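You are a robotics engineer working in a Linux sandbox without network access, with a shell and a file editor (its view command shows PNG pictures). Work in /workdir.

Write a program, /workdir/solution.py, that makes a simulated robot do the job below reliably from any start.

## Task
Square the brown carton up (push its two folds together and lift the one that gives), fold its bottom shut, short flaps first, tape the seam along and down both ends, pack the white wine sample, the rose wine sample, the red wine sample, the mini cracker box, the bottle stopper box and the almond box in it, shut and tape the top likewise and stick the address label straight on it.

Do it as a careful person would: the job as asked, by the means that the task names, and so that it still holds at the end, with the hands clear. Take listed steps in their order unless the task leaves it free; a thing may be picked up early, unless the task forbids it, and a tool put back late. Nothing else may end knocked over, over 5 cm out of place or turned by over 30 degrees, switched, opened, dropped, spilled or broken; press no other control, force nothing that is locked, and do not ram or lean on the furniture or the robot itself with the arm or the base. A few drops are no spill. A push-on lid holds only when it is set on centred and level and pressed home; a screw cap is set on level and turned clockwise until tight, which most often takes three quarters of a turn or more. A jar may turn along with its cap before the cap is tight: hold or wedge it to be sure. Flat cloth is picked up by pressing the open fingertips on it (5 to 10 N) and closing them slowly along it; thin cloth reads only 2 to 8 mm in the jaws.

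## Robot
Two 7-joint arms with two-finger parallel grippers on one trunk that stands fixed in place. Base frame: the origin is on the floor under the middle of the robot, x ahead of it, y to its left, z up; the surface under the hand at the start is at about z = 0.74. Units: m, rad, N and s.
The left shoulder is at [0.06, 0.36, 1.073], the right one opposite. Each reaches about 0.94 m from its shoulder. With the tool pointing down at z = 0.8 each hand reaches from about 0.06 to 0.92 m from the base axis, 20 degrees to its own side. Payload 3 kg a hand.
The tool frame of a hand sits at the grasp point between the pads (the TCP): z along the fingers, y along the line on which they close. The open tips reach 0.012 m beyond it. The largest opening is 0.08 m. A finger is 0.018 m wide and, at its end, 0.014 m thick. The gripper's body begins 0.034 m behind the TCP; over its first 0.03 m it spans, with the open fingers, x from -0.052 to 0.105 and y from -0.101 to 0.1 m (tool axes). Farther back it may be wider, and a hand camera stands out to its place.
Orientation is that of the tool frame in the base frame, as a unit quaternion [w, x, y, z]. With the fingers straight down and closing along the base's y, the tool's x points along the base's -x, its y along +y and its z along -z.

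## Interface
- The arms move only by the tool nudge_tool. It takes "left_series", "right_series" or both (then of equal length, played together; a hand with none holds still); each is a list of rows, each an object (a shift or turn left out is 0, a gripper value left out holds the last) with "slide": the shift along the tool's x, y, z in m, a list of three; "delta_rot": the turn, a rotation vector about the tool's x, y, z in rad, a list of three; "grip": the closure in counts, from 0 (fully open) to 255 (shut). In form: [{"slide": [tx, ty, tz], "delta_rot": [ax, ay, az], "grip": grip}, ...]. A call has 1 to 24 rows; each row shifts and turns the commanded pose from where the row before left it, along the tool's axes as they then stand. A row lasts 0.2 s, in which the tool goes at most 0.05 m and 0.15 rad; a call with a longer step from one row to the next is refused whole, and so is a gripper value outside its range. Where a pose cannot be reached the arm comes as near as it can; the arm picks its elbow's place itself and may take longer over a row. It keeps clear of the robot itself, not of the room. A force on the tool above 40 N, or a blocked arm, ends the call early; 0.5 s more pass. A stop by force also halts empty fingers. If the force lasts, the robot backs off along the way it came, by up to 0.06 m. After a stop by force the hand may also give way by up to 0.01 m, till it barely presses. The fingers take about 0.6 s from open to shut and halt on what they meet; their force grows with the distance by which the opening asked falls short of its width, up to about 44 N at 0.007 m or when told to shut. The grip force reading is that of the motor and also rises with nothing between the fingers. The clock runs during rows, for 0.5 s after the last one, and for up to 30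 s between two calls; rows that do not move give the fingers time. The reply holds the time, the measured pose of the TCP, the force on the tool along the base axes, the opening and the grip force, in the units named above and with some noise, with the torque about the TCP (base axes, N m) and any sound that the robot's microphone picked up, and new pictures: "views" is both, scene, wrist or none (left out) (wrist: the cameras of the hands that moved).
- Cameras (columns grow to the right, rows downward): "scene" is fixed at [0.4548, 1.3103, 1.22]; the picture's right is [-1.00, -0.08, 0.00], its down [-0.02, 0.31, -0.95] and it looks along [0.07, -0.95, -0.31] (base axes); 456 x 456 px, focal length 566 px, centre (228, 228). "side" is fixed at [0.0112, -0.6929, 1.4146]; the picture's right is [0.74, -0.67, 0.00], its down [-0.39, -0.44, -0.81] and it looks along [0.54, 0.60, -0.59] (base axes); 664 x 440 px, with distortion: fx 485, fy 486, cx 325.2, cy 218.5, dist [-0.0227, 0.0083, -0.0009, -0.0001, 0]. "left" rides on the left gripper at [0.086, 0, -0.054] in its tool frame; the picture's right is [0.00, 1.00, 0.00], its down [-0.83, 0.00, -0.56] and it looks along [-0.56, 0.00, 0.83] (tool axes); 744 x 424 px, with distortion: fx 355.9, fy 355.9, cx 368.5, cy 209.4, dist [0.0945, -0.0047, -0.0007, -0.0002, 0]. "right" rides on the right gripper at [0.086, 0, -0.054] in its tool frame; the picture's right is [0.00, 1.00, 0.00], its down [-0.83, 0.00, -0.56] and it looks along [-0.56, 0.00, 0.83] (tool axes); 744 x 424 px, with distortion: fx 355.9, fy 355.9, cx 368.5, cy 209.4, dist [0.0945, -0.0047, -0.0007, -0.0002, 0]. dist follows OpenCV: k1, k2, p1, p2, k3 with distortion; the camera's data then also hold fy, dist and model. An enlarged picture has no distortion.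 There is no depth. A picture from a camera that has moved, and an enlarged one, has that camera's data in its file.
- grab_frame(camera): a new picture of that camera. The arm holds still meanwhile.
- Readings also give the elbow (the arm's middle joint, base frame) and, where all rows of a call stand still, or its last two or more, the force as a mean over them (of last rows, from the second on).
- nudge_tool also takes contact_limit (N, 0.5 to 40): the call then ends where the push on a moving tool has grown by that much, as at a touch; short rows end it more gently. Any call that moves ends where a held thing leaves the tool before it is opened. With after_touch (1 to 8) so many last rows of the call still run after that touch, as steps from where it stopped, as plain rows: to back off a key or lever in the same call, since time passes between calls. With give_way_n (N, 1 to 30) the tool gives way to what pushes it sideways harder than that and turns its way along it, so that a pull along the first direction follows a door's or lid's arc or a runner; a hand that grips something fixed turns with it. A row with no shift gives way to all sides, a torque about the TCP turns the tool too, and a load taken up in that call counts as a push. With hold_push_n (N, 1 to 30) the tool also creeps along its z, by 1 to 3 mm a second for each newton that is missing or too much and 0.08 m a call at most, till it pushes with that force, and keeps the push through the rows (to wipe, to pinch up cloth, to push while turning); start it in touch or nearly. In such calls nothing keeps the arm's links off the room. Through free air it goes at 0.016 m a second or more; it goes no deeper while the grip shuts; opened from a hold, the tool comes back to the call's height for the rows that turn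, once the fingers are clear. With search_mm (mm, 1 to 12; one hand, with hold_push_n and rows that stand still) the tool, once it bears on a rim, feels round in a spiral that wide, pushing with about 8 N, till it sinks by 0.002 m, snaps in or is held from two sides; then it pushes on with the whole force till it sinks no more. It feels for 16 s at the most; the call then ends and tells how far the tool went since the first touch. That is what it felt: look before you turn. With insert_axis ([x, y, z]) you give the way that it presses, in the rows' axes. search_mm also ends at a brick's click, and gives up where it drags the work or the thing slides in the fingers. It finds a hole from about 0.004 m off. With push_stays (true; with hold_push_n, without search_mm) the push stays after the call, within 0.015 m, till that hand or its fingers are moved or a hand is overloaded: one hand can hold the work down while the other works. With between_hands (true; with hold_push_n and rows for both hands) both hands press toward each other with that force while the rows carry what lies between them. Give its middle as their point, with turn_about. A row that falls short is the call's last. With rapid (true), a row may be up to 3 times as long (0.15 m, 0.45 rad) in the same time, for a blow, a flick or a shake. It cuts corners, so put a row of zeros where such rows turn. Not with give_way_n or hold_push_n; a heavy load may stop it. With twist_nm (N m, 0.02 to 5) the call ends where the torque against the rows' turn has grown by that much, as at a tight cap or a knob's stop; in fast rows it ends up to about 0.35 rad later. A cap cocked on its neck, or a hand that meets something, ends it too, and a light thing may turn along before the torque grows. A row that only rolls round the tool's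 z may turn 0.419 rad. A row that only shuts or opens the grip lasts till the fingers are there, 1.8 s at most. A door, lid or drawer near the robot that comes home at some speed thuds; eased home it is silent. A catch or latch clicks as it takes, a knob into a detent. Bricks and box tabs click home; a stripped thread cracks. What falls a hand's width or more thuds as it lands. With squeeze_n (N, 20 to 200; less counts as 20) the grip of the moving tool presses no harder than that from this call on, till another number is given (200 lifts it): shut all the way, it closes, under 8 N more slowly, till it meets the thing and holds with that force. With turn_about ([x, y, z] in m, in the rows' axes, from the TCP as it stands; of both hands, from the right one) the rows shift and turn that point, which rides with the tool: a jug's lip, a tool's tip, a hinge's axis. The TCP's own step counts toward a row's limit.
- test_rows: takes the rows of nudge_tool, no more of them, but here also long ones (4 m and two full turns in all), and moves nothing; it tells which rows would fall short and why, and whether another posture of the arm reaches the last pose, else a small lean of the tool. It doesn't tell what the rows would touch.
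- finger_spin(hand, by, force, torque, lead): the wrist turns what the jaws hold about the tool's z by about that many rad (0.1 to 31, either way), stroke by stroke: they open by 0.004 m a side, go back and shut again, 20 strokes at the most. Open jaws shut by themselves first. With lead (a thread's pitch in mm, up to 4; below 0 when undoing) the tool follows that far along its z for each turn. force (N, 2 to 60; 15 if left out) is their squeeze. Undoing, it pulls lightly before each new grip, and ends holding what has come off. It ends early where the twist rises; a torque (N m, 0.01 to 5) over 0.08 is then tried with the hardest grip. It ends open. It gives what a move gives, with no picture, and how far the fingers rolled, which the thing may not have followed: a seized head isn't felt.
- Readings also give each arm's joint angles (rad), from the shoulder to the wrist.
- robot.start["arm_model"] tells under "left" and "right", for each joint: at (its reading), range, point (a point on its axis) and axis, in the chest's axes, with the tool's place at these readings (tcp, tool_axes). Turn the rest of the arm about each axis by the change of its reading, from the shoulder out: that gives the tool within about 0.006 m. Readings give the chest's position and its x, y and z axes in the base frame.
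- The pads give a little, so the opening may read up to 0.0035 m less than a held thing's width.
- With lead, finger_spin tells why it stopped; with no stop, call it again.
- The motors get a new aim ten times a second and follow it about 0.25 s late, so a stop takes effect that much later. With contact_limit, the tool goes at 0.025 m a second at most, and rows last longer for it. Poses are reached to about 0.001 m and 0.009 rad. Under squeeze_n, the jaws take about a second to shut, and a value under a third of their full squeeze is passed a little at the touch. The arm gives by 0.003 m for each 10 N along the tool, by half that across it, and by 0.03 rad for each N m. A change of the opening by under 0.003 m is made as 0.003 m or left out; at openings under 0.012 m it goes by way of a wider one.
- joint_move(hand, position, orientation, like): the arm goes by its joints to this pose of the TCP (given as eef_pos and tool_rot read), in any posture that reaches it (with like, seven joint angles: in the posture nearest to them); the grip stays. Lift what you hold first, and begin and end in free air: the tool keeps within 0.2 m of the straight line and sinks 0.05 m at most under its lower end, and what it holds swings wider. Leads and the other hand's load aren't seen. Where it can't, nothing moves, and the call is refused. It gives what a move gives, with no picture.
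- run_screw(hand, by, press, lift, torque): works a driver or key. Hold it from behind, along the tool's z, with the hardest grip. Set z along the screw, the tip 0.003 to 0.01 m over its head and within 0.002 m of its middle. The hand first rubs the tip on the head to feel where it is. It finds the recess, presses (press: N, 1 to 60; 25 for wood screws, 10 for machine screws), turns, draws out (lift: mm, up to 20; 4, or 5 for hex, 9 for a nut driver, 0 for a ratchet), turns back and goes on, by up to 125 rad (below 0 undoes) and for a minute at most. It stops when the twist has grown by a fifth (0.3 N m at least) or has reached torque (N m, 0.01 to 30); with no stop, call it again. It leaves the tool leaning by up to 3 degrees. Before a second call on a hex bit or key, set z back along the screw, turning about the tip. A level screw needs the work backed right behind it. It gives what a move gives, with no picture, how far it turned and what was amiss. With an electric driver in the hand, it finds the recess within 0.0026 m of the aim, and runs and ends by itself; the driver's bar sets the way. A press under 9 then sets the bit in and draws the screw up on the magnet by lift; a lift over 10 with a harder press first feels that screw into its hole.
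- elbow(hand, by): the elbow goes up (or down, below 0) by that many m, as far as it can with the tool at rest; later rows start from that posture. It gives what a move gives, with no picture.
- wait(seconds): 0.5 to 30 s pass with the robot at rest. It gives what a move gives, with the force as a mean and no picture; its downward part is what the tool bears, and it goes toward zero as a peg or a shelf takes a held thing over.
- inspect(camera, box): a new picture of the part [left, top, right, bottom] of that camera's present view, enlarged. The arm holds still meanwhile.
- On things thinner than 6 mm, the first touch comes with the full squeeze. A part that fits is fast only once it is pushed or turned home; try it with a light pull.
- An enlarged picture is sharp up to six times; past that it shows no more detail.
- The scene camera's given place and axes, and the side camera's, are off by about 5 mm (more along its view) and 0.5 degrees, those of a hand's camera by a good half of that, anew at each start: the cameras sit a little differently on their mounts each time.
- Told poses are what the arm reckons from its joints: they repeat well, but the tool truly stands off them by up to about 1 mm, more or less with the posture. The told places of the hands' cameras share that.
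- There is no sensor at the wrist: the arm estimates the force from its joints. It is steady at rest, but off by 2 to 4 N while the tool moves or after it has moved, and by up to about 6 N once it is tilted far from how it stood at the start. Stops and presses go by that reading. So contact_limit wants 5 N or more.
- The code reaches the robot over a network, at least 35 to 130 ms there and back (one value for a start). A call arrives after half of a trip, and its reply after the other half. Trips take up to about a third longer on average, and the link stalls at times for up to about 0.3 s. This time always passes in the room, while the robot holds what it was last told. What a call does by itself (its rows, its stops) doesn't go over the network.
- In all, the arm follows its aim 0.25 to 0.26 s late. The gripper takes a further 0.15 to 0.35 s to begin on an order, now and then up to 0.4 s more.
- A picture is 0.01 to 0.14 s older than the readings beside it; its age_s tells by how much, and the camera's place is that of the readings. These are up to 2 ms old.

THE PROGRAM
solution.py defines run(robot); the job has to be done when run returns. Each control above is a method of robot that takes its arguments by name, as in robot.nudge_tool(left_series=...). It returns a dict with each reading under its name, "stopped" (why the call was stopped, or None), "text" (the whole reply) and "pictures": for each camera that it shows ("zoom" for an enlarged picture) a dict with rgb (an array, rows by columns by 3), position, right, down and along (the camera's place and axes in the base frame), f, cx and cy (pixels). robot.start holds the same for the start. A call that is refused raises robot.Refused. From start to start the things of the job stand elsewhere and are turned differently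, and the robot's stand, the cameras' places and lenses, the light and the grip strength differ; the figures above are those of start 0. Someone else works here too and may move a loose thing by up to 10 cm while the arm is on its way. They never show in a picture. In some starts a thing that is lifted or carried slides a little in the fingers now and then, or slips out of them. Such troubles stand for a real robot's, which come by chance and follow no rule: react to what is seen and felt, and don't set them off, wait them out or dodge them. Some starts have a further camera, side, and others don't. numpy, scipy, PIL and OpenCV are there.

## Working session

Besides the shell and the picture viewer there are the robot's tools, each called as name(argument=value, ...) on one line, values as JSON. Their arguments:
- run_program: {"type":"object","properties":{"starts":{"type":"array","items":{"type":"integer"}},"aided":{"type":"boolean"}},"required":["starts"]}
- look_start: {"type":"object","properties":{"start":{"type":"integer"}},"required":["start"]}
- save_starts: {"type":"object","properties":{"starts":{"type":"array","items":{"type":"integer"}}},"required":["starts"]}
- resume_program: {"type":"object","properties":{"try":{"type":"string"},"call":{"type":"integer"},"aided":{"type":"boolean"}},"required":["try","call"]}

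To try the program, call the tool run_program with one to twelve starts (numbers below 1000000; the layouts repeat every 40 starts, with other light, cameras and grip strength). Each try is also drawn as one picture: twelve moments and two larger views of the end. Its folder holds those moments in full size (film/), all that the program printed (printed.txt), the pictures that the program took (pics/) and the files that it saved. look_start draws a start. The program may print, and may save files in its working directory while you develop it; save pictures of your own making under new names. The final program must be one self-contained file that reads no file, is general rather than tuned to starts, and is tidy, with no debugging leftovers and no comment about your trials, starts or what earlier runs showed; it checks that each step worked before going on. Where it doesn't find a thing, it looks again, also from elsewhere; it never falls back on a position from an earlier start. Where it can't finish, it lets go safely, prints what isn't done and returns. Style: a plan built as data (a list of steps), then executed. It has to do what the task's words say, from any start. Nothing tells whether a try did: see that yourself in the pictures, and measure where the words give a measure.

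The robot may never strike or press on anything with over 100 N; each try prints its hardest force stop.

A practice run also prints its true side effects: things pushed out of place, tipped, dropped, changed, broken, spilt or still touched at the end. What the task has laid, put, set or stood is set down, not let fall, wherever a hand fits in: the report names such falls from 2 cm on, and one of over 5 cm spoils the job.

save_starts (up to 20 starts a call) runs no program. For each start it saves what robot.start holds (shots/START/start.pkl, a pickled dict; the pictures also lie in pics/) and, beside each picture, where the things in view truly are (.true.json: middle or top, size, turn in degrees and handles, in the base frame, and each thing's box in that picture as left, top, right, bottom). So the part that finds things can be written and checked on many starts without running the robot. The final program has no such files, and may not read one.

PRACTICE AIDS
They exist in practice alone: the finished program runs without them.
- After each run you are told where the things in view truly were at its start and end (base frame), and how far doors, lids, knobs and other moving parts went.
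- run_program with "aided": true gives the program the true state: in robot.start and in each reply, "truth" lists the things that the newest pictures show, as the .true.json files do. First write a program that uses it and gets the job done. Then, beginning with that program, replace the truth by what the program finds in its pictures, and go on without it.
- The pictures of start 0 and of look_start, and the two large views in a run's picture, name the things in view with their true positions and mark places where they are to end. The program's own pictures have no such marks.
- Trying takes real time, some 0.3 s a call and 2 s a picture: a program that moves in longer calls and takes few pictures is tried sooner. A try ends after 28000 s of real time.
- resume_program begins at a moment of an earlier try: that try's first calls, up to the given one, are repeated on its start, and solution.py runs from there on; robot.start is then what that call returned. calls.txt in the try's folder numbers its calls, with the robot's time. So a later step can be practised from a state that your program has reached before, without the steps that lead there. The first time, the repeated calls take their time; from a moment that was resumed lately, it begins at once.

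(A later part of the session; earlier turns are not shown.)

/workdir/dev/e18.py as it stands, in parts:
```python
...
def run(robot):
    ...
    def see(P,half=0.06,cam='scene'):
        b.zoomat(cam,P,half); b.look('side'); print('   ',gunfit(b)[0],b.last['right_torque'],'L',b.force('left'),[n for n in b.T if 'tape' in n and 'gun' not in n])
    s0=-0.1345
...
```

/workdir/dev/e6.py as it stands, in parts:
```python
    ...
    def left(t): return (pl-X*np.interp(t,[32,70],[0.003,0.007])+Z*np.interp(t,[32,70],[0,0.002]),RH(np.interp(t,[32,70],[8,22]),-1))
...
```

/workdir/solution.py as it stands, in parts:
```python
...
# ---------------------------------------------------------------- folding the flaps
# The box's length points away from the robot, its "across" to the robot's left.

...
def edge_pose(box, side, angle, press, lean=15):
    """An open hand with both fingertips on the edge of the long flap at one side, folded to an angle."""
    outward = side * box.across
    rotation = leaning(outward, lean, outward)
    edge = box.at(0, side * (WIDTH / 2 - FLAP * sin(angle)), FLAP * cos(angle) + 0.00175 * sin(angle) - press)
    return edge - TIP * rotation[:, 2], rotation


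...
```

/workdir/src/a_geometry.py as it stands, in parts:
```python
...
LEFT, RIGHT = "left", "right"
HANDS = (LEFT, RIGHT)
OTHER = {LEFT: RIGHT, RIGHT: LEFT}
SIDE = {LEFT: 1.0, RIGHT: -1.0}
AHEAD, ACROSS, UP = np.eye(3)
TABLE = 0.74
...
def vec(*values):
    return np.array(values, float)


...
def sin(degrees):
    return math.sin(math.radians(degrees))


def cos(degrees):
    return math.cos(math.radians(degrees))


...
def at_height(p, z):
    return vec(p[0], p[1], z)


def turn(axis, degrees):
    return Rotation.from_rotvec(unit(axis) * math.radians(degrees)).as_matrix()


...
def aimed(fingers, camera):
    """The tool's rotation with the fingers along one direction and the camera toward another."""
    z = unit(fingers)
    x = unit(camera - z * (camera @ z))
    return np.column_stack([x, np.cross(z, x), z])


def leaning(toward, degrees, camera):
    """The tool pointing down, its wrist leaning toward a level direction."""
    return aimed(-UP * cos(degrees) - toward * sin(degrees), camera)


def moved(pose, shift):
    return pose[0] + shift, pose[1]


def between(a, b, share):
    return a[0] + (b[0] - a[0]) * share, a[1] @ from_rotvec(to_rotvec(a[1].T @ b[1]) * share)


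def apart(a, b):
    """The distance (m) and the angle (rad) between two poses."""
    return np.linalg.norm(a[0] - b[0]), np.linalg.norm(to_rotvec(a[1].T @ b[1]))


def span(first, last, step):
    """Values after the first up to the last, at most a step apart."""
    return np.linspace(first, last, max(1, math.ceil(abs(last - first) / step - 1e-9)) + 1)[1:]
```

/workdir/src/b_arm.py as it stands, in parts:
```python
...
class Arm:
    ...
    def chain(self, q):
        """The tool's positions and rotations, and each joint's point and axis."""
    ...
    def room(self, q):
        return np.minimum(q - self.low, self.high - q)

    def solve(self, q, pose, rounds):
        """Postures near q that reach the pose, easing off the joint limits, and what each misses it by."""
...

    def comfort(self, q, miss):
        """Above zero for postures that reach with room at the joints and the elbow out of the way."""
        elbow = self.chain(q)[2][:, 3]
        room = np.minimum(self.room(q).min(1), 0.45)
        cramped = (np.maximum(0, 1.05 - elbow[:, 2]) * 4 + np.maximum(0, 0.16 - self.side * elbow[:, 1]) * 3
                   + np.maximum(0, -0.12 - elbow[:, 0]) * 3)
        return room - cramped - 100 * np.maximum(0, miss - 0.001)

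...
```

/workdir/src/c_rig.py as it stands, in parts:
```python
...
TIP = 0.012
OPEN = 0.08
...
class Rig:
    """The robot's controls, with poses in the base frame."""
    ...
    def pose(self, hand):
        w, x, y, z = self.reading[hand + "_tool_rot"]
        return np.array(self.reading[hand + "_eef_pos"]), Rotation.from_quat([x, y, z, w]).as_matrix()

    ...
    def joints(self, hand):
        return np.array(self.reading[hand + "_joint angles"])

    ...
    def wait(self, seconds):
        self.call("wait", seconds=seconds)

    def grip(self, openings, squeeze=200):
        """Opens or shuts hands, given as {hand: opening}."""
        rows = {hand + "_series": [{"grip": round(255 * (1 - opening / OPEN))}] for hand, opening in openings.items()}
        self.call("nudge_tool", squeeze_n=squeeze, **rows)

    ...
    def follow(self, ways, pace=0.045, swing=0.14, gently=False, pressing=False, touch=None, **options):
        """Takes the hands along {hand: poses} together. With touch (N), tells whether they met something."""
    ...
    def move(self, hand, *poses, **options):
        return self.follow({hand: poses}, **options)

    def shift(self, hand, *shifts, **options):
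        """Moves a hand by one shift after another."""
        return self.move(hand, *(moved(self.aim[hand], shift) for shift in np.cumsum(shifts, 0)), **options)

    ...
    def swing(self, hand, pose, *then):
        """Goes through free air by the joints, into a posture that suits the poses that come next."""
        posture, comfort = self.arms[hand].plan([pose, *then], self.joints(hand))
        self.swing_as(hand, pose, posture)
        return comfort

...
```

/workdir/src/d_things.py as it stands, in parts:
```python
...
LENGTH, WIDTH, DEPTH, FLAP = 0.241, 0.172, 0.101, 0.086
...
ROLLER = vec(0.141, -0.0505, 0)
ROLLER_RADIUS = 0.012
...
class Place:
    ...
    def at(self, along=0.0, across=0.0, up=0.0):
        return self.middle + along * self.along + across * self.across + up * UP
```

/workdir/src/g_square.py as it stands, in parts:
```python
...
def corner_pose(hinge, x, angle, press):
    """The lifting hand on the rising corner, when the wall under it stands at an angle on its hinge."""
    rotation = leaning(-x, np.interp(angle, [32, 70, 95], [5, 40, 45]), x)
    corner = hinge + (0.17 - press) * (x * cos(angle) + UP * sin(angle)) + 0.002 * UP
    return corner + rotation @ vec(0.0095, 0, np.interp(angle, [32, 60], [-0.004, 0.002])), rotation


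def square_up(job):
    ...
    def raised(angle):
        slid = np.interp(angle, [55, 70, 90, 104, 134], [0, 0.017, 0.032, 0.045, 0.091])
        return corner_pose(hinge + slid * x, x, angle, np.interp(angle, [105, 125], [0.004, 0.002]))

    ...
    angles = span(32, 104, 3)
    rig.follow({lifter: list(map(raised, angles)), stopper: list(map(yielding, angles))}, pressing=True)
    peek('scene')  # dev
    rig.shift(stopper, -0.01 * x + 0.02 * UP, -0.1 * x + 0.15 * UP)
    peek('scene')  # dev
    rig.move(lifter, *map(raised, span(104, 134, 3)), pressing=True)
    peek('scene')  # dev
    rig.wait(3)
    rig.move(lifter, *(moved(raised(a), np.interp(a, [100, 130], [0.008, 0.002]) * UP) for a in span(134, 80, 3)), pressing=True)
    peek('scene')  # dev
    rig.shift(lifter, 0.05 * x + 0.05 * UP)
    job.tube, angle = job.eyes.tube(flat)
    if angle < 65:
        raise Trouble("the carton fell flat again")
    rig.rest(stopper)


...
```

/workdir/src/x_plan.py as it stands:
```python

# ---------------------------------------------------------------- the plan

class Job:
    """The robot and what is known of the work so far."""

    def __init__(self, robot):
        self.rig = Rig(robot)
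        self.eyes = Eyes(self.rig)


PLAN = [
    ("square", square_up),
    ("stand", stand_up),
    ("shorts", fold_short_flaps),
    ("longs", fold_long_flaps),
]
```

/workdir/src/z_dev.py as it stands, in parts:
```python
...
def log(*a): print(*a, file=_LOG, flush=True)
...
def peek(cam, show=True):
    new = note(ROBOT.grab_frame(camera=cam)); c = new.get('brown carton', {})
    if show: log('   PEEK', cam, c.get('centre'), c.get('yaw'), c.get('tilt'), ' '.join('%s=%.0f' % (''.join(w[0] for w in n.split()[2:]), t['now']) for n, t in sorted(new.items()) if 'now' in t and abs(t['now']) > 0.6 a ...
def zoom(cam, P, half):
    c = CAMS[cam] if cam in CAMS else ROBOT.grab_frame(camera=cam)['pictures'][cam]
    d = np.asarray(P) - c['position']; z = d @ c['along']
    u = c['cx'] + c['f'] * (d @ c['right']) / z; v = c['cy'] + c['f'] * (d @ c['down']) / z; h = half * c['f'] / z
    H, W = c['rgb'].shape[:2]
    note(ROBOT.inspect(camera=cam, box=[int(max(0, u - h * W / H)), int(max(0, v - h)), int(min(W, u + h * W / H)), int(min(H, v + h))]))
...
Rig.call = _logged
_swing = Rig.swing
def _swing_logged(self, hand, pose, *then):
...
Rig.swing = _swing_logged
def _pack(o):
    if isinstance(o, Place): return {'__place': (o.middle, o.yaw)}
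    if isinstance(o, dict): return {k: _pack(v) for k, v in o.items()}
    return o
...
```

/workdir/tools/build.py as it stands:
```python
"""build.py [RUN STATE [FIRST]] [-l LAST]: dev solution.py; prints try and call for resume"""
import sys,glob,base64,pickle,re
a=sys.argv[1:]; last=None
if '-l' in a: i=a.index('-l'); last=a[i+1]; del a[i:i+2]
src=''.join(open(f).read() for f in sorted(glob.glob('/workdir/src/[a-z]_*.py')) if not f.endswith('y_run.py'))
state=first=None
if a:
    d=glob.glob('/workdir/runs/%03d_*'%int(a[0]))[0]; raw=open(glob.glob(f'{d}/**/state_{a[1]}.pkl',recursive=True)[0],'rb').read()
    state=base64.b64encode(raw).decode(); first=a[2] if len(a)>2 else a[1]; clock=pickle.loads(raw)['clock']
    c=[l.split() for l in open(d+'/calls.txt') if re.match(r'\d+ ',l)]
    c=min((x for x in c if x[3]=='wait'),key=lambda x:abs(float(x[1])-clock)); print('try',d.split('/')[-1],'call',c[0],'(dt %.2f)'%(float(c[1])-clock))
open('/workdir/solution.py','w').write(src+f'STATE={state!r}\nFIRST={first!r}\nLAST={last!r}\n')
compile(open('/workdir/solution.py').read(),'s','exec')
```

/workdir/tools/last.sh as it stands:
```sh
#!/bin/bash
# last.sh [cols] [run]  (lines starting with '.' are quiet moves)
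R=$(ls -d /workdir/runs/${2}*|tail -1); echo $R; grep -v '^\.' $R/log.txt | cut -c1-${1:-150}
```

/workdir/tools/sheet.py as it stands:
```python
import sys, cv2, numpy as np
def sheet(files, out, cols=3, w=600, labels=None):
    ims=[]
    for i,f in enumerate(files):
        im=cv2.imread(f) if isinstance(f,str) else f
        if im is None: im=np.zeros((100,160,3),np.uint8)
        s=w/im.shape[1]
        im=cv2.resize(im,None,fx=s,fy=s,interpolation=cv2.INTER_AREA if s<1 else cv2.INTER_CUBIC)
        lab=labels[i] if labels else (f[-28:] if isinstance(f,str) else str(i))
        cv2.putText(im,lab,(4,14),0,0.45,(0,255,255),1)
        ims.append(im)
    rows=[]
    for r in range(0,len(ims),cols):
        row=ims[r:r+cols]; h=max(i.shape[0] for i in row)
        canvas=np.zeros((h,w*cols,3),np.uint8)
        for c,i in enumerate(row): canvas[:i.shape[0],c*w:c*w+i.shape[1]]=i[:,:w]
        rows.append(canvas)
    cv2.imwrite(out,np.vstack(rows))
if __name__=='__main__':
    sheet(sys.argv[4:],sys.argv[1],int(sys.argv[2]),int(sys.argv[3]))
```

View /workdir/view/a.png

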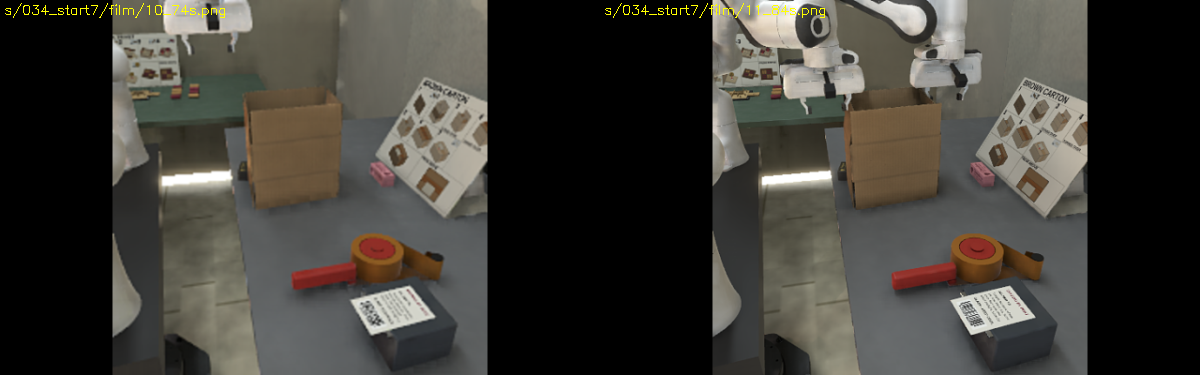

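```bash
cd /workdir; python3 - <<'E'
s=open('src/b_arm.py').read()
a=s.index("    def comfort(self")
s=s[:a]+'''    def balls(self, q):
        """The middles of balls that fill the arm from its elbow to its hand."""
        p, rotation, points, _ = self.chain(q)
        elbow, wrist = points[:, 3], points[:, 5]
        forearm = [elbow + (wrist - elbow) * share for share in np.linspace(0, 1, 6)]
        hand = [p - rotation[:, :, 2] * back for back in (0.24, 0.17, 0.1)]
        return np.stack(forearm + hand, 1)

    def comfort(self, q, miss, others):
        """Above zero for postures that reach with room at the joints and keep out of the other arm's way."""
        balls = self.balls(q)
        elbow = balls[:, 0]
        cramped = (np.maximum(0, 1.05 - elbow[:, 2]) * 4 + np.maximum(0, 0.16 - self.side * elbow[:, 1]) * 3
                   + np.maximum(0, -0.12 - elbow[:, 0]) * 3)
        if others is not None:
            gap = np.linalg.norm(balls[:, :6, None] - others, axis=3).min((1, 2))
            cramped += np.maximum(0, 0.19 - gap) * 6
        return np.minimum(self.room(q).min(1), 0.45) - cramped - 100 * np.maximum(0, miss - 0.001)

    def plan(self, way, now=None, others=None):
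        """The best posture in which to begin a way of poses, and its least comfort along the way."""
        q, miss = self.solve(self.seeds if now is None else np.vstack([now, self.seeds]), way[0], 30)
        score = self.comfort(q, miss, others)
        kept = np.argsort(-score)[:40]
        first, q, score = q[kept], q[kept], score[kept]
        for a, b in zip(way, way[1:]):
            distance, angle = apart(a, b)
            for share in span(0, 1, 1 / max(1, distance / 0.08, angle / 0.3)):
                q, miss = self.solve(q, between(a, b, share), 5)
                score = np.minimum(score, self.comfort(q, miss, others))
        effort = 0.02 * np.abs(first[:, [0, 2, 4]]).sum(1)
        if now is not None:
            effort += 0.02 * np.abs(first - now).sum(1)
        best = np.argmax(score - effort)
        return first[best], score[best]

'''
open('src/b_arm.py','w').write(s)
s=open('src/c_rig.py').read()
s=s.replace('''        posture, comfort = self.arms[hand].plan([pose, *then], self.joints(hand))
''','''        other = self.arms[OTHER[hand]].balls(self.joints(OTHER[hand])[None])[0]
        posture, comfort = self.arms[hand].plan([pose, *then], self.joints(hand), other)
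        if comfort < 0.25: log('  COMFORT', hand, '%.2f' % comfort)  # dev
''')
open('src/c_rig.py','w').write(s)
s=open('src/z_dev.py').read()
a=s.index("_swing = Rig.swing"); b=s.index("def _pack")
open('src/z_dev.py','w').write(s[:a]+s[b:])
s=open('src/g_square.py').read()
s=s.replace("*(moved(raised(a), np.interp(a, [100, 130], [0.008, 0.002]) * UP) for a in span(134, 80, 3))","*(corner_pose(hinge + 0.089 * x, x, a, np.interp(a, [100, 130], [-0.003, 0])) for a in span(134, 78, 3))")
open('src/g_square.py','w').write(s)
E
cat > src/h_flaps.py <<'E'

# ---------------------------------------------------------------- folding the flaps
# The box's length points away from the robot, its "across" to the robot's left.

def far_hand(box):
    """The hand that has the shorter way to the box's far end."""
    return LEFT if box.middle[1] > 0 else RIGHT


def short_flap_pose(box, hand, angle):
    """An open hand whose inner finger has folded the short flap at its end to an angle."""
    end, camera = (1 if hand == far_hand(box) else -1), SIDE[far_hand(box)]
    lever = np.interp(angle, [0, 40], [0.06, 0.05])
    inward = lever * sin(angle) - 0.002 * cos(angle) - np.interp(angle, [80, 110], [0.054, 0.042])
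    height = lever * cos(angle) + 0.002 * sin(angle) - 0.004 + TIP
    return box.at(end * (LENGTH / 2 - inward), -0.0265 * camera, height), aimed(-UP, camera * box.across)


def fold_short_flaps(job):
    rig, box = job.rig, job.box
    far = far_hand(box)

    def sweep(first, last):
        rig.follow({hand: [short_flap_pose(box, hand, a) for a in span(first, last, 8)] for hand in HANDS},
                   pressing=True)

    rig.grip({LEFT: OPEN, RIGHT: OPEN})
    for hand in (far, OTHER[far]):
        ready = short_flap_pose(box, hand, -15)
        above = moved(ready, 0.05 * UP)
        aside = moved(above, 0.08 * UP + 0.15 * SIDE[hand] * box.across - 0.05 * box.along * (hand == far))
        rig.swing(hand, aside, above, ready, short_flap_pose(box, hand, 122))
        rig.move(hand, above, ready)
    sweep(-15, 122)
    peek('side')  # dev
    rig.wait(5)
    sweep(122, 50)
    rig.follow({hand: [(at_height(rig.aim[hand][0], box.middle[2] + 0.115), rig.aim[hand][1])] for hand in HANDS})
    job.holder = far
    job.box = job.eyes.box(box)


def edge_pose(box, side, angle, press, lean=15):
    """An open hand with both fingertips on the edge of the long flap at one side, folded to an angle."""
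    outward = side * box.across
    rotation = leaning(outward, lean, outward)
    edge = box.at(0, side * (WIDTH / 2 - FLAP * sin(angle)), FLAP * cos(angle) + 0.00175 * sin(angle) - press)
    return edge - TIP * rotation[:, 2], rotation


def crease_long_flap(rig, box, hand, midway=None):
    side = SIDE[hand]

    def pressed(angle):
        return edge_pose(box, side, angle, 0.0045, np.interp(angle, [0, 35, 60], [15, 30, 15]) if midway else 15)

    rig.move(hand, edge_pose(box, side, 0, -0.05), edge_pose(box, side, 0, -0.012))
    rig.move(hand, pressed(0), pace=0.002, pressing=True)
    rig.move(hand, *map(pressed, span(0, 35, 4)), pressing=True)
    peek('side')  # dev
    if midway:
        midway()
    rig.move(hand, *map(pressed, span(35, 88, 5)), pressing=True)
    peek('side')  # dev
    rig.wait(4)
    rig.move(hand, *(edge_pose(box, side, a, np.interp(a, [30, 88], [-0.005, 0.002])) for a in span(88, 30, 7)))
    rig.shift(hand, 0.06 * UP + 0.1 * side * box.across, 0.04 * UP + 0.1 * side * box.across)


def fold_long_flaps(job):
    rig, box, holder = job.rig, job.box, job.holder
    folder = OTHER[holder]
    hold = box.at(0, 0.05 * SIDE[holder], TIP - 0.004), aimed(-UP, SIDE[holder] * box.across)
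    ready = {hand: moved(edge_pose(box, SIDE[hand], 0, -0.1), 0.15 * SIDE[hand] * box.across) for hand in HANDS}

    def let_go():
        rig.shift(holder, 0.03 * UP, pace=0.01)
        rig.shift(holder, 0.085 * UP)
        rig.move(holder, ready[holder])

    rig.shift(folder, 0.3 * SIDE[folder] * box.across + 0.08 * UP)
    rig.swing(folder, ready[folder], edge_pose(box, SIDE[folder], 0, 0), edge_pose(box, SIDE[folder], 88, 0))
    rig.move(holder, moved(hold, 0.11 * UP), moved(hold, 0.04 * UP))
    rig.move(holder, hold, pace=0.005, pressing=True)
    peek('side')  # dev
    crease_long_flap(rig, box, folder, let_go)
    box = job.eyes.box(box)
    crease_long_flap(rig, box, holder)
    job.box = job.eyes.box(box)

E
python3 tools/build.py 34 shorts
```

```text
try 034_start7 call 46 (dt 0.00)
```

resume_program(try="034_start7", call=46, aided=true)

```text
start 7: the program ran to its end; ended at 151 s after 45 calls; force stops 0; side effects: none; picture: runs/035_start7/film.png
truly, at the start (base frame, m): brown carton middle [0.593, 0.024, 0.742], turned -100.0 degrees; white wine sample middle [0.623, 0.329, 0.758], turned -35.0 degrees; brown carton inside top [0.549, 0.032, 0.828], turned -100.0 degrees; rose wine sample middle [0.821, -0.024, 0.758], turned 86.0 degrees; red wine sample middle [0.719, 0.226, 0.758], turned 1.0 degrees; mini cracker box middle [0.539, 0.413, 0.757], turned 88.0 degrees; bottle stopper box middle [0.423, 0.128, 0.756], turned 70.0 degrees; almond box middle [0.734, 0.352, 0.755], turned 167.0 degrees; address label middle [0.539, -0.576, 0.815], turned -90.0 degrees; brown carton back wall middle [0.563, -0.143, 0.752], turned to 178.0 degrees (shut 90.0, open 0.0); brown carton right wall middle [0.557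, -0.178, 0.745], turned to 2.0 degrees (shut 90.0, open 0.0); brown carton back bottom flap middle [0.471, -0.126, 0.752], turned to 0.0 degrees (shut 90.0, open 0.0); brown carton right bottom flap middle [0.468, -0.161, 0.745], turned to -0.0 degrees (shut 90.0, open 0.0); brown carton back top flap middle [0.655, -0.16, 0.752], turned to 0.0 degrees (shut 90.0, open 0.0); brown carton right top flap middle [0.645, -0.193, 0.745], turned to -0.0 degrees (shut 90.0, open 0.0); brown carton left bottom flap middle [0.511, 0.075, 0.749], turned to 0.0 degrees (shut 90.0, open 0.0)
truly, at the end (base frame, m): brown carton middle [0.546, 0.09, 0.876], turned 179.0 degrees; white wine sample middle [0.623, 0.329, 0.758], turned -35.0 degrees; rose wine sample middle [0.821, -0.024, 0.758], turned 86.0 degrees; red wine sample middle [0.719, 0.226, 0.758], turned 1.0 degrees; mini cracker box middle [0.539, 0.413, 0.757], turned 88.0 degrees; bottle stopper box middle [0.423, 0.13, 0.756], turned 71.0 degrees; almond box middle [0.734, 0.352, 0.755], turned 167.0 degrees; address label middle [0.539, -0.576, 0.815], turned -90.0 degrees; brown carton front bottom flap middle [0.545, 0.057, 0.954], turned to 51.1 degrees (shut 90.0, open 0.0); brown carton back bottom flap middle [0.541, -0.051, 0.955], turned to 49.1 degrees (shut 90.0, open 0.0); brown carton back wall middle [0.541, -0.083, 0.876], turned to 90.5 degrees (shut 90.0, open 0.0); brown carton right bottom flap middle [0.464, 0.005, 0.925], turned to 87.6 degrees (shut 90.0, open 0.0); brown carton left bottom flap middle [0.622, 0.002, 0.925], turned to 87.7 degrees (shut 90.0, open 0.0); brown carton right wall middle [0.421, 0.006, 0.876], turned to 89.5 degrees (shut 90.0, open 0.0); brown carton left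 wall middle [0.665, 0.001, 0.876], turned to 89.5 degrees (shut 90.0, open 0.0); brown carton front top flap middle [0.545, 0.089, 0.783], turned to 1.3 degrees (shut 90.0, open 0.0)
truly, parts that move: brown carton back wall turns from 90 (shut) to 0 (open) degrees: 178 at the start, 45.1 to 178 on the way, 90.5 at the end; brown carton right wall turns from 90 (shut) to 0 (open) degrees: 2 at the start, 2 to 134.9 on the way, 89.5 at the end; brown carton back bottom flap turns from 90 (shut) to 0 (open) degrees: 0 at the start, -2.8 to 90.2 on the way, 49.1 at the end; brown carton right bottom flap turns from 90 (shut) to 0 (open) degrees: -0 at the start, -0 to 120.5 on the way, 87.6 at the end; brown carton back top flap turns from 90 (shut) to 0 (open) degrees: 0 at the start, 0 to 0 on the way, 0 at the end; brown carton right top flap turns from 90 (shut) to 0 (open) degrees: -0 at the start, -0 to -0 on the way, -0 at the end; brown carton left bottom flap turns from 90 (shut) to 0 (open) degrees: 0 at the start, 0 to 120.1 on the way, 87.7 at the end; brown carton left wall turns from 90 (shut) to 0 (open) degrees: 2 at the start, 2 to 114.8 on the way, 89.5 at the end
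```

```bash
cd /workdir; tools/last.sh
```

```text
/workdir/runs/035_start7
== shorts
 75.7 l [0.681 0.125 1.122] jm [-0.53  0.72  1.29  1.44 -0.68  1.49 -0.84] 
 80.3 r [ 0.348 -0.175  1.122] jm [-0.41 -0.99  0.74  2.53  0.6   1.48  1.56] 
   PEEK side [0.546, 0.088, 0.876] 179.0 90 lbf=120 rbf=120 rw=88
   PEEK scene [0.546, 0.088, 0.876] 179.0 90 bbf=-1 fbf=-1 lbf=71 rbf=71 rw=88
   PEEK side [0.546, 0.088, 0.876] 179.0 90 bbf=-1 fbf=-1 lbf=71 rbf=71 rw=88
BOX [0.5405 0.001  0.927 ] -1.1
== longs
 103.1 r [ 0.536 -0.238  1.125] jm [-0.06 -0.24  0.21  2.21  0.34  1.15 -1.54] 
   PEEK side [0.546, 0.088, 0.876] 179.0 90 bbf=-1 fbf=-1 lbf=90 rbf=91 rw=88
 111.1 r [ 0.539 -0.089  1.025] e [ 0 -1  5] 0.00 F [-2  0  9] w0.080  
 113.5 r [ 0.54  -0.042  1.01 ] e [1 0 6] 0.01 F [ 1  1 10] w0.080  
   PEEK side [0.546, 0.088, 0.876] 179.0 90 bbf=35 fbf=-1 lbf=91 rbf=91 rw=88
 114.8 r [ 0.54  -0.042  1.01 ] e [1 0 5] 0.01 F [1 1 8] w0.080  
   PEEK side [0.546, 0.088, 0.876] 179.0 90 bbf=90 fbf=-1 lbf=90 rbf=90 rw=88
   PEEK scene [0.546, 0.089, 0.876] 179.0 90 bbf=51 fbf=-1 lbf=86 rbf=89 rw=88
   PEEK side [0.546, 0.089, 0.876] 179.0 90 bbf=51 fbf=-1 lbf=86 rbf=89 rw=88
BOX [0.5405 0.002  0.927 ] -1.1
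 134.7 l [0.543 0.09  1.025] e [ 0 -1  5] 0.00 F [-2 -1 14] w0.080  
 137.1 l [0.542 0.041 1.01 ] e [ 0 -1  4] 0.00 F [-1 -1 11] w0.080  
   PEEK side [0.546, 0.091, 0.876] 179.0 90 bbf=49 fbf=36 lbf=87 rbf=88 rw=89
 140.0 l [0.541 0.004 0.942] e [ 1 -1  3] 0.00 F [-1  0  8] w0.080  
   PEEK side [0.546, 0.091, 0.876] 179.0 90 bbf=49 fbf=90 lbf=90 rbf=90 rw=90
 144.7 l [0.541 0.004 0.942] e [ 1 -1  3] 0.00 F [-1  0  8] w0.080  
   PEEK scene [0.546, 0.09, 0.876] 179.0 90 bbf=49 fbf=51 lbf=88 rbf=88 rw=90
   PEEK side [0.546, 0.09, 0.876] 179.0 90 bbf=49 fbf=51 lbf=88 rbf=88 rw=90
BOX [0.5435 0.0035 0.927 ] -1.1
```

```bash
cd /workdir; cat > src/i_tape.py <<'E'

# ---------------------------------------------------------------- taping
# The right hand holds the gun upright from the side and draws it from the far end toward the robot.

def gun_grasp(gun):
    return at_height(gun.at(-0.036, -0.018), TABLE + 0.043), aimed(-UP, -gun.along)


def gun_raising(gun):
    """The poses that lift the gun off the table and roll it onto its edge."""
    p, rotation = gun_grasp(gun)
    edge = gun.at(0, -0.0445, -0.029)
    lifted = [(p + height * UP, rotation) for height in (0.002, 0.006, 0.012, 0.02, 0.03, 0.045, 0.06, 0.075)]
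    rolled = [(edge + turn(gun.along, a) @ (p - edge) + (0.075 + 0.0015 * a) * UP, turn(gun.along, a) @ rotation)
              for a in (3, 7, 13, 20, 30, 45, 60, 75, 90)]
    return lifted + rolled


def roller_pose(box, roller, along, up, lean):
    """The hand's pose with the roller's middle at a place of the box, the handle leaning toward the robot."""
    rotation = aimed(box.across, UP * cos(lean) - box.along * sin(lean))
    return box.at(along, 0, up) - rotation @ roller, rotation


def take_gun(job):
    rig = job.rig
    rig.grip({RIGHT: 0.05})
    rig.swing(RIGHT, (vec(0.5, -0.36, 1.05), aimed(-UP, -AHEAD)))
    gun = job.gun = job.eyes.gun()
    grasp = gun_grasp(gun)
    job.roller = grasp[1].T @ (gun.at(*ROLLER) - grasp[0])
    rig.move(RIGHT, moved(grasp, 0.06 * UP))
    rig.move(RIGHT, grasp, pace=0.01)
    rig.grip({RIGHT: 0})
    rig.move(RIGHT, *gun_raising(gun), gently=True)


def lay_tape(job):
    rig, box = job.rig, job.box
    wall = LENGTH / 2 + 0.002 + ROLLER_RADIUS

    def at(along, up, lean):
        return roller_pose(box, job.roller, along, up, lean)

    def see(along, up, half=0.06):  # dev
        zoom('scene', box.at(along, 0, up), half); peek('side'); p, R = rig.pose(RIGHT)  # dev
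        c = p + R @ job.roller - box.middle; log('    roller', np.round([c @ box.along, c @ box.across, c[2]], 4), rig.reading['right_torque'], rig.joints(RIGHT))  # dev

    shut = box.at(-0.02, 0, TIP + 0.002 - 0.006), aimed(-UP, -box.along)
    rig.move(RIGHT, moved(at(wall + 0.03, 0.04, 0), -0.2 * box.across), gently=True)
    rig.move(RIGHT, at(wall + 0.03, -0.05, 0), gently=True)
    log(rig.joints(RIGHT))  # dev
    rig.swing(LEFT, moved(shut, 0.13 * UP + 0.12 * box.across), moved(shut, 0.1 * UP), shut)
    rig.move(LEFT, moved(shut, 0.1 * UP), moved(shut, 0.05 * UP))
    rig.move(LEFT, shut, pace=0.005, pressing=True)
    peek('side')  # dev
    rig.move(RIGHT, at(wall - 0.003, -0.05, 0), pace=0.004, pressing=True)
    see(wall, -0.03)  # dev
    corner = LENGTH / 2 + 0.002
    rig.move(RIGHT, at(wall - 0.003, 0.002, -10), *(at(corner + (0.009 + 0.001 * sin(a)) * cos(a), 0.002 + 0.0105 * sin(a), -10) for a in span(0, 90, 15)),
             at(0.095, 0.0115, 0), pace=0.004, pressing=True)
    see(0.11, -0.01)  # dev
    rotation = leaning(box.across, 40, box.across)
    steady = box.at(-0.02, 0.055, 0.008 - 0.005) - TIP * rotation[:, 2], rotation
    rig.shift(LEFT, 0.04 * UP, pace=0.01)
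    peek('side')  # dev
    rig.shift(LEFT, 0.03 * UP + 0.05 * box.across - 0.03 * box.along)
    rig.move(LEFT, moved(steady, 0.04 * UP + 0.02 * box.across - 0.03 * box.along), moved(steady, 0.015 * UP))
    rig.move(LEFT, steady, pace=0.002, pressing=True)
    rig.move(RIGHT, at(0, 0.0115, 10), at(-0.1, 0.0115, 42), at(-corner, 0.0115, 48), pace=0.008, pressing=True)
    see(-0.08, 0, 0.1)  # dev
    rig.move(RIGHT, *(at(-corner - 0.009 * sin(a), 0.002 + 0.0095 * cos(a), 48 + a / 9) for a in span(0, 90, 15)),
             at(-wall + 0.003, -0.05, 58), pace=0.004, pressing=True)
    see(-wall, -0.03)  # dev
    for lean in (48, 41, 34, 27):
        rig.move(RIGHT, at(-wall + 0.002, -0.05, lean), pace=0.006, pressing=True)
        see(-wall, -0.03)  # dev
    rig.move(RIGHT, at(-wall - 0.04, -0.05, 27), pace=0.006, pressing=True)
    see(-wall, -0.03)  # dev

E
python3 - <<'E'
s=open('/workdir/src/x_plan.py').read()
s=s.replace('''    ("longs", fold_long_flaps),
''','''    ("longs", fold_long_flaps),
    ("gun", take_gun),
    ("tape", lay_tape),
''')
open('/workdir/src/x_plan.py','w').write(s)
E
python3 tools/build.py 35 end gun
```

```text
try 035_start7 call 91 (dt 0.00)
```

resume_program(try="035_start7", call=91, aided=true)

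```text
start 7: the program ran to its end; ended at 231 s after 61 calls; force stops 0; side effects: parcel front bottom is still touched; parcel gun is still touched; picture: runs/036_start7/film.png
truly, at the start (base frame, m): brown carton middle [0.593, 0.024, 0.742], turned -100.0 degrees; white wine sample middle [0.623, 0.329, 0.758], turned -35.0 degrees; brown carton inside top [0.549, 0.032, 0.828], turned -100.0 degrees; rose wine sample middle [0.821, -0.024, 0.758], turned 86.0 degrees; red wine sample middle [0.719, 0.226, 0.758], turned 1.0 degrees; mini cracker box middle [0.539, 0.413, 0.757], turned 88.0 degrees; bottle stopper box middle [0.423, 0.128, 0.756], turned 70.0 degrees; almond box middle [0.734, 0.352, 0.755], turned 167.0 degrees; address label middle [0.539, -0.576, 0.815], turned -90.0 degrees; brown carton back wall middle [0.563, -0.143, 0.752], turned to 178.0 degrees (shut 90.0, open 0.0); brown carton right wall middle [0.557, -0.178, 0.745], turned to 2.0 degrees (shut 90.0, open 0.0); brown carton back bottom flap middle [0.471, -0.126, 0.752], turned to 0.0 degrees (shut 90.0, open 0.0); brown carton right bottom flap middle [0.468, -0.161, 0.745], turned to -0.0 degrees (shut 90.0, open 0.0); brown carton back top flap middle [0.655, -0.16, 0.752], turned to 0.0 degrees (shut 90.0, open 0.0); brown carton right top flap middle [0.645, -0.193, 0.745], turned to -0.0 degrees (shut 90.0, open 0.0); brown carton left bottom flap middle [0.511, 0.075, 0.749], turned to 0.0 degrees (shut 90.0, open 0.0)
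truly, at the end (base frame, m): brown carton middle [0.546, 0.091, 0.876], turned 179.0 degrees; white wine sample middle [0.623, 0.329, 0.758], turned -35.0 degrees; brown carton inside top [0.545, 0.004, 0.921], turned 179.0 degrees; rose wine sample middle [0.821, -0.024, 0.758], turned 86.0 degrees; red wine sample middle [0.719, 0.226, 0.758], turned 1.0 degrees; mini cracker box middle [0.539, 0.413, 0.757], turned 88.0 degrees; bottle stopper box middle [0.423, 0.13, 0.756], turned 71.0 degrees; almond box middle [0.734, 0.352, 0.755], turned 167.0 degrees; address label middle [0.539, -0.576, 0.815], turned -90.0 degrees; brown carton front bottom flap middle [0.546, 0.048, 0.927], turned to 90.2 degrees (shut 90.0, open 0.0); red tape gun middle [0.349, 0.005, 1.025], turned -3.0 degrees; brown carton right bottom flap middle [0.466, 0.005, 0.923], turned to 90.0 degrees (shut 90.0, open 0.0); brown carton back bottom flap middle [0.544, -0.04, 0.927], turned to 90.2 degrees (shut 90.0, open 0.0); brown carton left bottom flap middle [0.623, 0.003, 0.923], turned to 90.0 degrees (shut 90.0, open 0.0); brown carton right wall middle [0.423, 0.006, 0.876], turned to 89.7 degrees (shut 90.0, open 0.0); brown carton front top flap middle [0.546, 0.09, 0.783], turned to 1.3 degrees (shut 90.0, open 0.0)
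truly, parts that move: brown carton back wall turns from 90 (shut) to 0 (open) degrees: 178 at the start, 90.3 to 178 on the way, 90.3 at the end; brown carton right wall turns from 90 (shut) to 0 (open) degrees: 2 at the start, 2 to 89.7 on the way, 89.7 at the end; brown carton back bottom flap turns from 90 (shut) to 0 (open) degrees: 0 at the start, -1.5 to 90.3 on the way, 90.2 at the end; brown carton right bottom flap turns from 90 (shut) to 0 (open) degrees: -0 at the start, -0 to 120.5 on the way, 90 at the end; brown carton back top flap turns from 90 (shut) to 0 (open) degrees: 0 at the start, 0 to 1 on the way, 1 at the end; brown carton right top flap turns from 90 (shut) to 0 (open) degrees: -0 at the start, -0 to -0 on the way, -0 at the end; brown carton left bottom flap turns from 90 (shut) to 0 (open) degrees: 0 at the start, 0 to 120.1 on the way, 90 at the end; brown carton front bottom flap turns from 90 (shut) to 0 (open) degrees: 0 at the start, -1.4 to 90.3 on the way, 90.2 at the end
```

```bash
cd /workdir; tools/last.sh 170; ls $(ls -d runs/*|tail -1)/pics | grep zoom.png
```

```text
/workdir/runs/036_start7
== gun
 156.2 r [ 0.5  -0.36  1.05] jm [-0.14 -0.3   0.14  2.45  0.05  0.99 -0.04] 
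   PEEK right [0.546, 0.09, 0.876] 179.0 90 bbf=49 fbf=51 lbf=88 rbf=88 rw=90
== tape
[-0.07   0.719  0.407  1.522  1.517  1.204  0.918]
 179.6 l [0.526 0.124 1.064] jm [-1.01  0.92  1.79  2.1  -0.9   1.42  1.09] 
 183.8 l [0.524 0.004 0.941] e [0 0 6] 0.01 F [-1 -1 14] w0.079  
   PEEK side [0.545, 0.09, 0.876] 179.0 90 bbf=90 fbf=90 lbf=90 rbf=90 rw=90
 186.3 l [0.524 0.004 0.941] e [0 0 6] 0.00 F [ 0 -1 14] w0.079  
   PEEK side [0.545, 0.09, 0.876] 179.0 90 bbf=90 fbf=90 lbf=90 rbf=90 rw=90
    roller [ 0.1357 -0.0007 -0.0494] [-0.05, -0.37, -0.7] [-0.099  0.627  0.429  1.669  1.562  1.201  0.84 ]
 191.9 l [0.524 0.004 0.941] e [0 0 6] 0.00 F [-1 -2 13] w0.079   heard: rip, rip
 191.9 r [ 0.713 -0.015  1.112] e [ 0 -1  2] 0.01 F [2 1 2] w0.022   heard: rip, rip
 194.7 l [0.524 0.004 0.941] e [0 0 6] 0.00 F [-1 -1 13] w0.079   heard: rip
 194.7 r [ 0.671 -0.014  1.118] e [ 0 -1  2] 0.01 F [2 1 3] w0.022   heard: rip
   PEEK side [0.545, 0.09, 0.876] 179.0 90 bbf=90 fbf=90 lbf=90 rbf=90 rw=90
    roller [ 0.0938 -0.0003  0.0139] [-0.02, 0.22, -0.36] [-0.136  0.433  0.464  1.812  1.613  1.213  0.909]
   PEEK side [0.545, 0.09, 0.876] 179.0 90 bbf=90 fbf=90 lbf=90 rbf=90 rw=90
 203.1 l [0.526 0.066 0.944] e [1 0 4] 0.01 F [-2 -1  8] w0.080  
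 208.5 l [0.526 0.066 0.944] e [1 0 4] 0.01 F [-1  0  8] w0.080   heard: rip, rip, rip, rip
 208.5 r [ 0.482 -0.009  1.117] e [1 0 7] 0.03 F [ 5  0 15] w0.022   heard: rip, rip, rip, rip
 213.5 l [0.526 0.066 0.944] e [1 0 4] 0.01 F [-2  0  8] w0.080   heard: rip, rip
 213.5 r [ 0.31  -0.007  1.082] e [-1 -1  1] 0.02 F [-3  0 -2] w0.022   heard: rip, rip
   PEEK side [0.545, 0.09, 0.876] 179.0 90 bbf=90 fbf=90 ftf=1 lbf=90 rbf=90 rw=90
    roller [-0.1264 -0.001   0.0098] [0.06, 0.17, -0.61] [ 0.068 -0.553  0.572  2.918  2.189  1.393 -0.084]
 219.2 l [0.527 0.067 0.944] e [2 0 4] 0.01 F [ 0 -1  8] w0.080   heard: rip, rip
 219.2 r [ 0.278 -0.006  1.003] e [-1 -1  0] 0.01 F [-2  0 -2] w0.022   heard: rip, rip
 220.0 l [0.527 0.067 0.944] e [2 0 4] 0.01 F [ 0 -1  8] w0.080  
   PEEK side [0.546, 0.091, 0.876] 179.0 90 bbf=90 fbf=90 ftf=1 lbf=90 rbf=90 rw=90
    roller [-0.1341 -0.0012 -0.0511] [-0.12, 0.64, -0.48] [ 0.012 -0.314  0.7    2.981  2.293  1.454 -0.565]
 222.1 l [0.527 0.067 0.944] e [2 0 4] 0.01 F [ 1 -2  8] w0.080  
   PEEK side [0.546, 0.091, 0.876] 179.0 90 bbf=90 fbf=90 ftf=1 lbf=90 rbf=90 rw=90
    roller [-0.1338 -0.001  -0.05  ] [0.07, 0.52, -0.77] [-0.014 -0.349  0.672  2.939  2.238  1.445 -0.325]
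 223.7 l [0.527 0.067 0.944] e [2 0 4] 0.01 F [ 1 -1  8] w0.080   heard: snap
 223.7 r [ 0.318 -0.007  1.032] e [-1 -1  0] 0.00 F [-3  1 -3] w0.022   heard: snap
   PEEK side [0.546, 0.091, 0.876] 179.0 90 bbf=90 fbf=90 ftf=1 lbf=90 rbf=90 rw=90
    roller [-0.134  -0.0005 -0.0496] [-0.1, 0.65, -0.61] [-0.023 -0.346  0.639  2.897  2.189  1.428 -0.169]
 225.4 l [0.527 0.067 0.944] e [2 0 4] 0.01 F [ 1 -1  8] w0.080  
 225.4 r [ 0.337 -0.007  1.042] e [-2  0  0] 0.01 F [-7 -1 -1] w0.022  
   PEEK side [0.546, 0.091, 0.876] 179.0 90 bbf=90 fbf=90 ftf=1 lbf=90 rbf=90 rw=90
    roller [-0.1365 -0.0002 -0.0506] [0.06, 0.81, -0.52] [-0.037 -0.319  0.609  2.852  2.145  1.415 -0.019]
 227.1 l [0.528 0.067 0.944] e [3 1 4] 0.01 F [ 2 -1  8] w0.080  
 227.1 r [ 0.356 -0.006  1.052] e [-3  0  2] 0.01 F [-12   0   6] w0.022  
   PEEK side [0.547, 0.091, 0.876] 179.0 90 bbf=90 fbf=90 ftf=2 lbf=90 rbf=90 rw=90
    roller [-0.1379  0.0014 -0.0481] [0.04, 0.96, -0.75] [-0.052 -0.284  0.583  2.796  2.094  1.408  0.124]
 229.3 l [0.527 0.067 0.944] e [2 0 5] 0.01 F [ 2 -1  8] w0.080  
   PEEK side [0.546, 0.091, 0.876] 179.0 90 bbf=90 fbf=90 ftf=1 lbf=90 rbf=90 rw=90
    roller [-0.1742 -0.0011 -0.0496] [-0.1, 0.24, -0.54] [ 0.03  -0.412  0.593  2.904  2.194  1.41   0.129]
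138_zoom.png
143_zoom.png
154_zoom.png
159_zoom.png
163_zoom.png
167_zoom.png
171_zoom.png
175_zoom.png
179_zoom.png
```

```bash
cd /workdir; R=runs/036_start7; python3 tools/sheet.py view/a.png 3 420 $R/pics/{143,159,167,179}_zoom.png $(ls $R/pics/*_side.png | tail -1) $(ls $R/film/* | tail -1)
```

```text
(no output)
```

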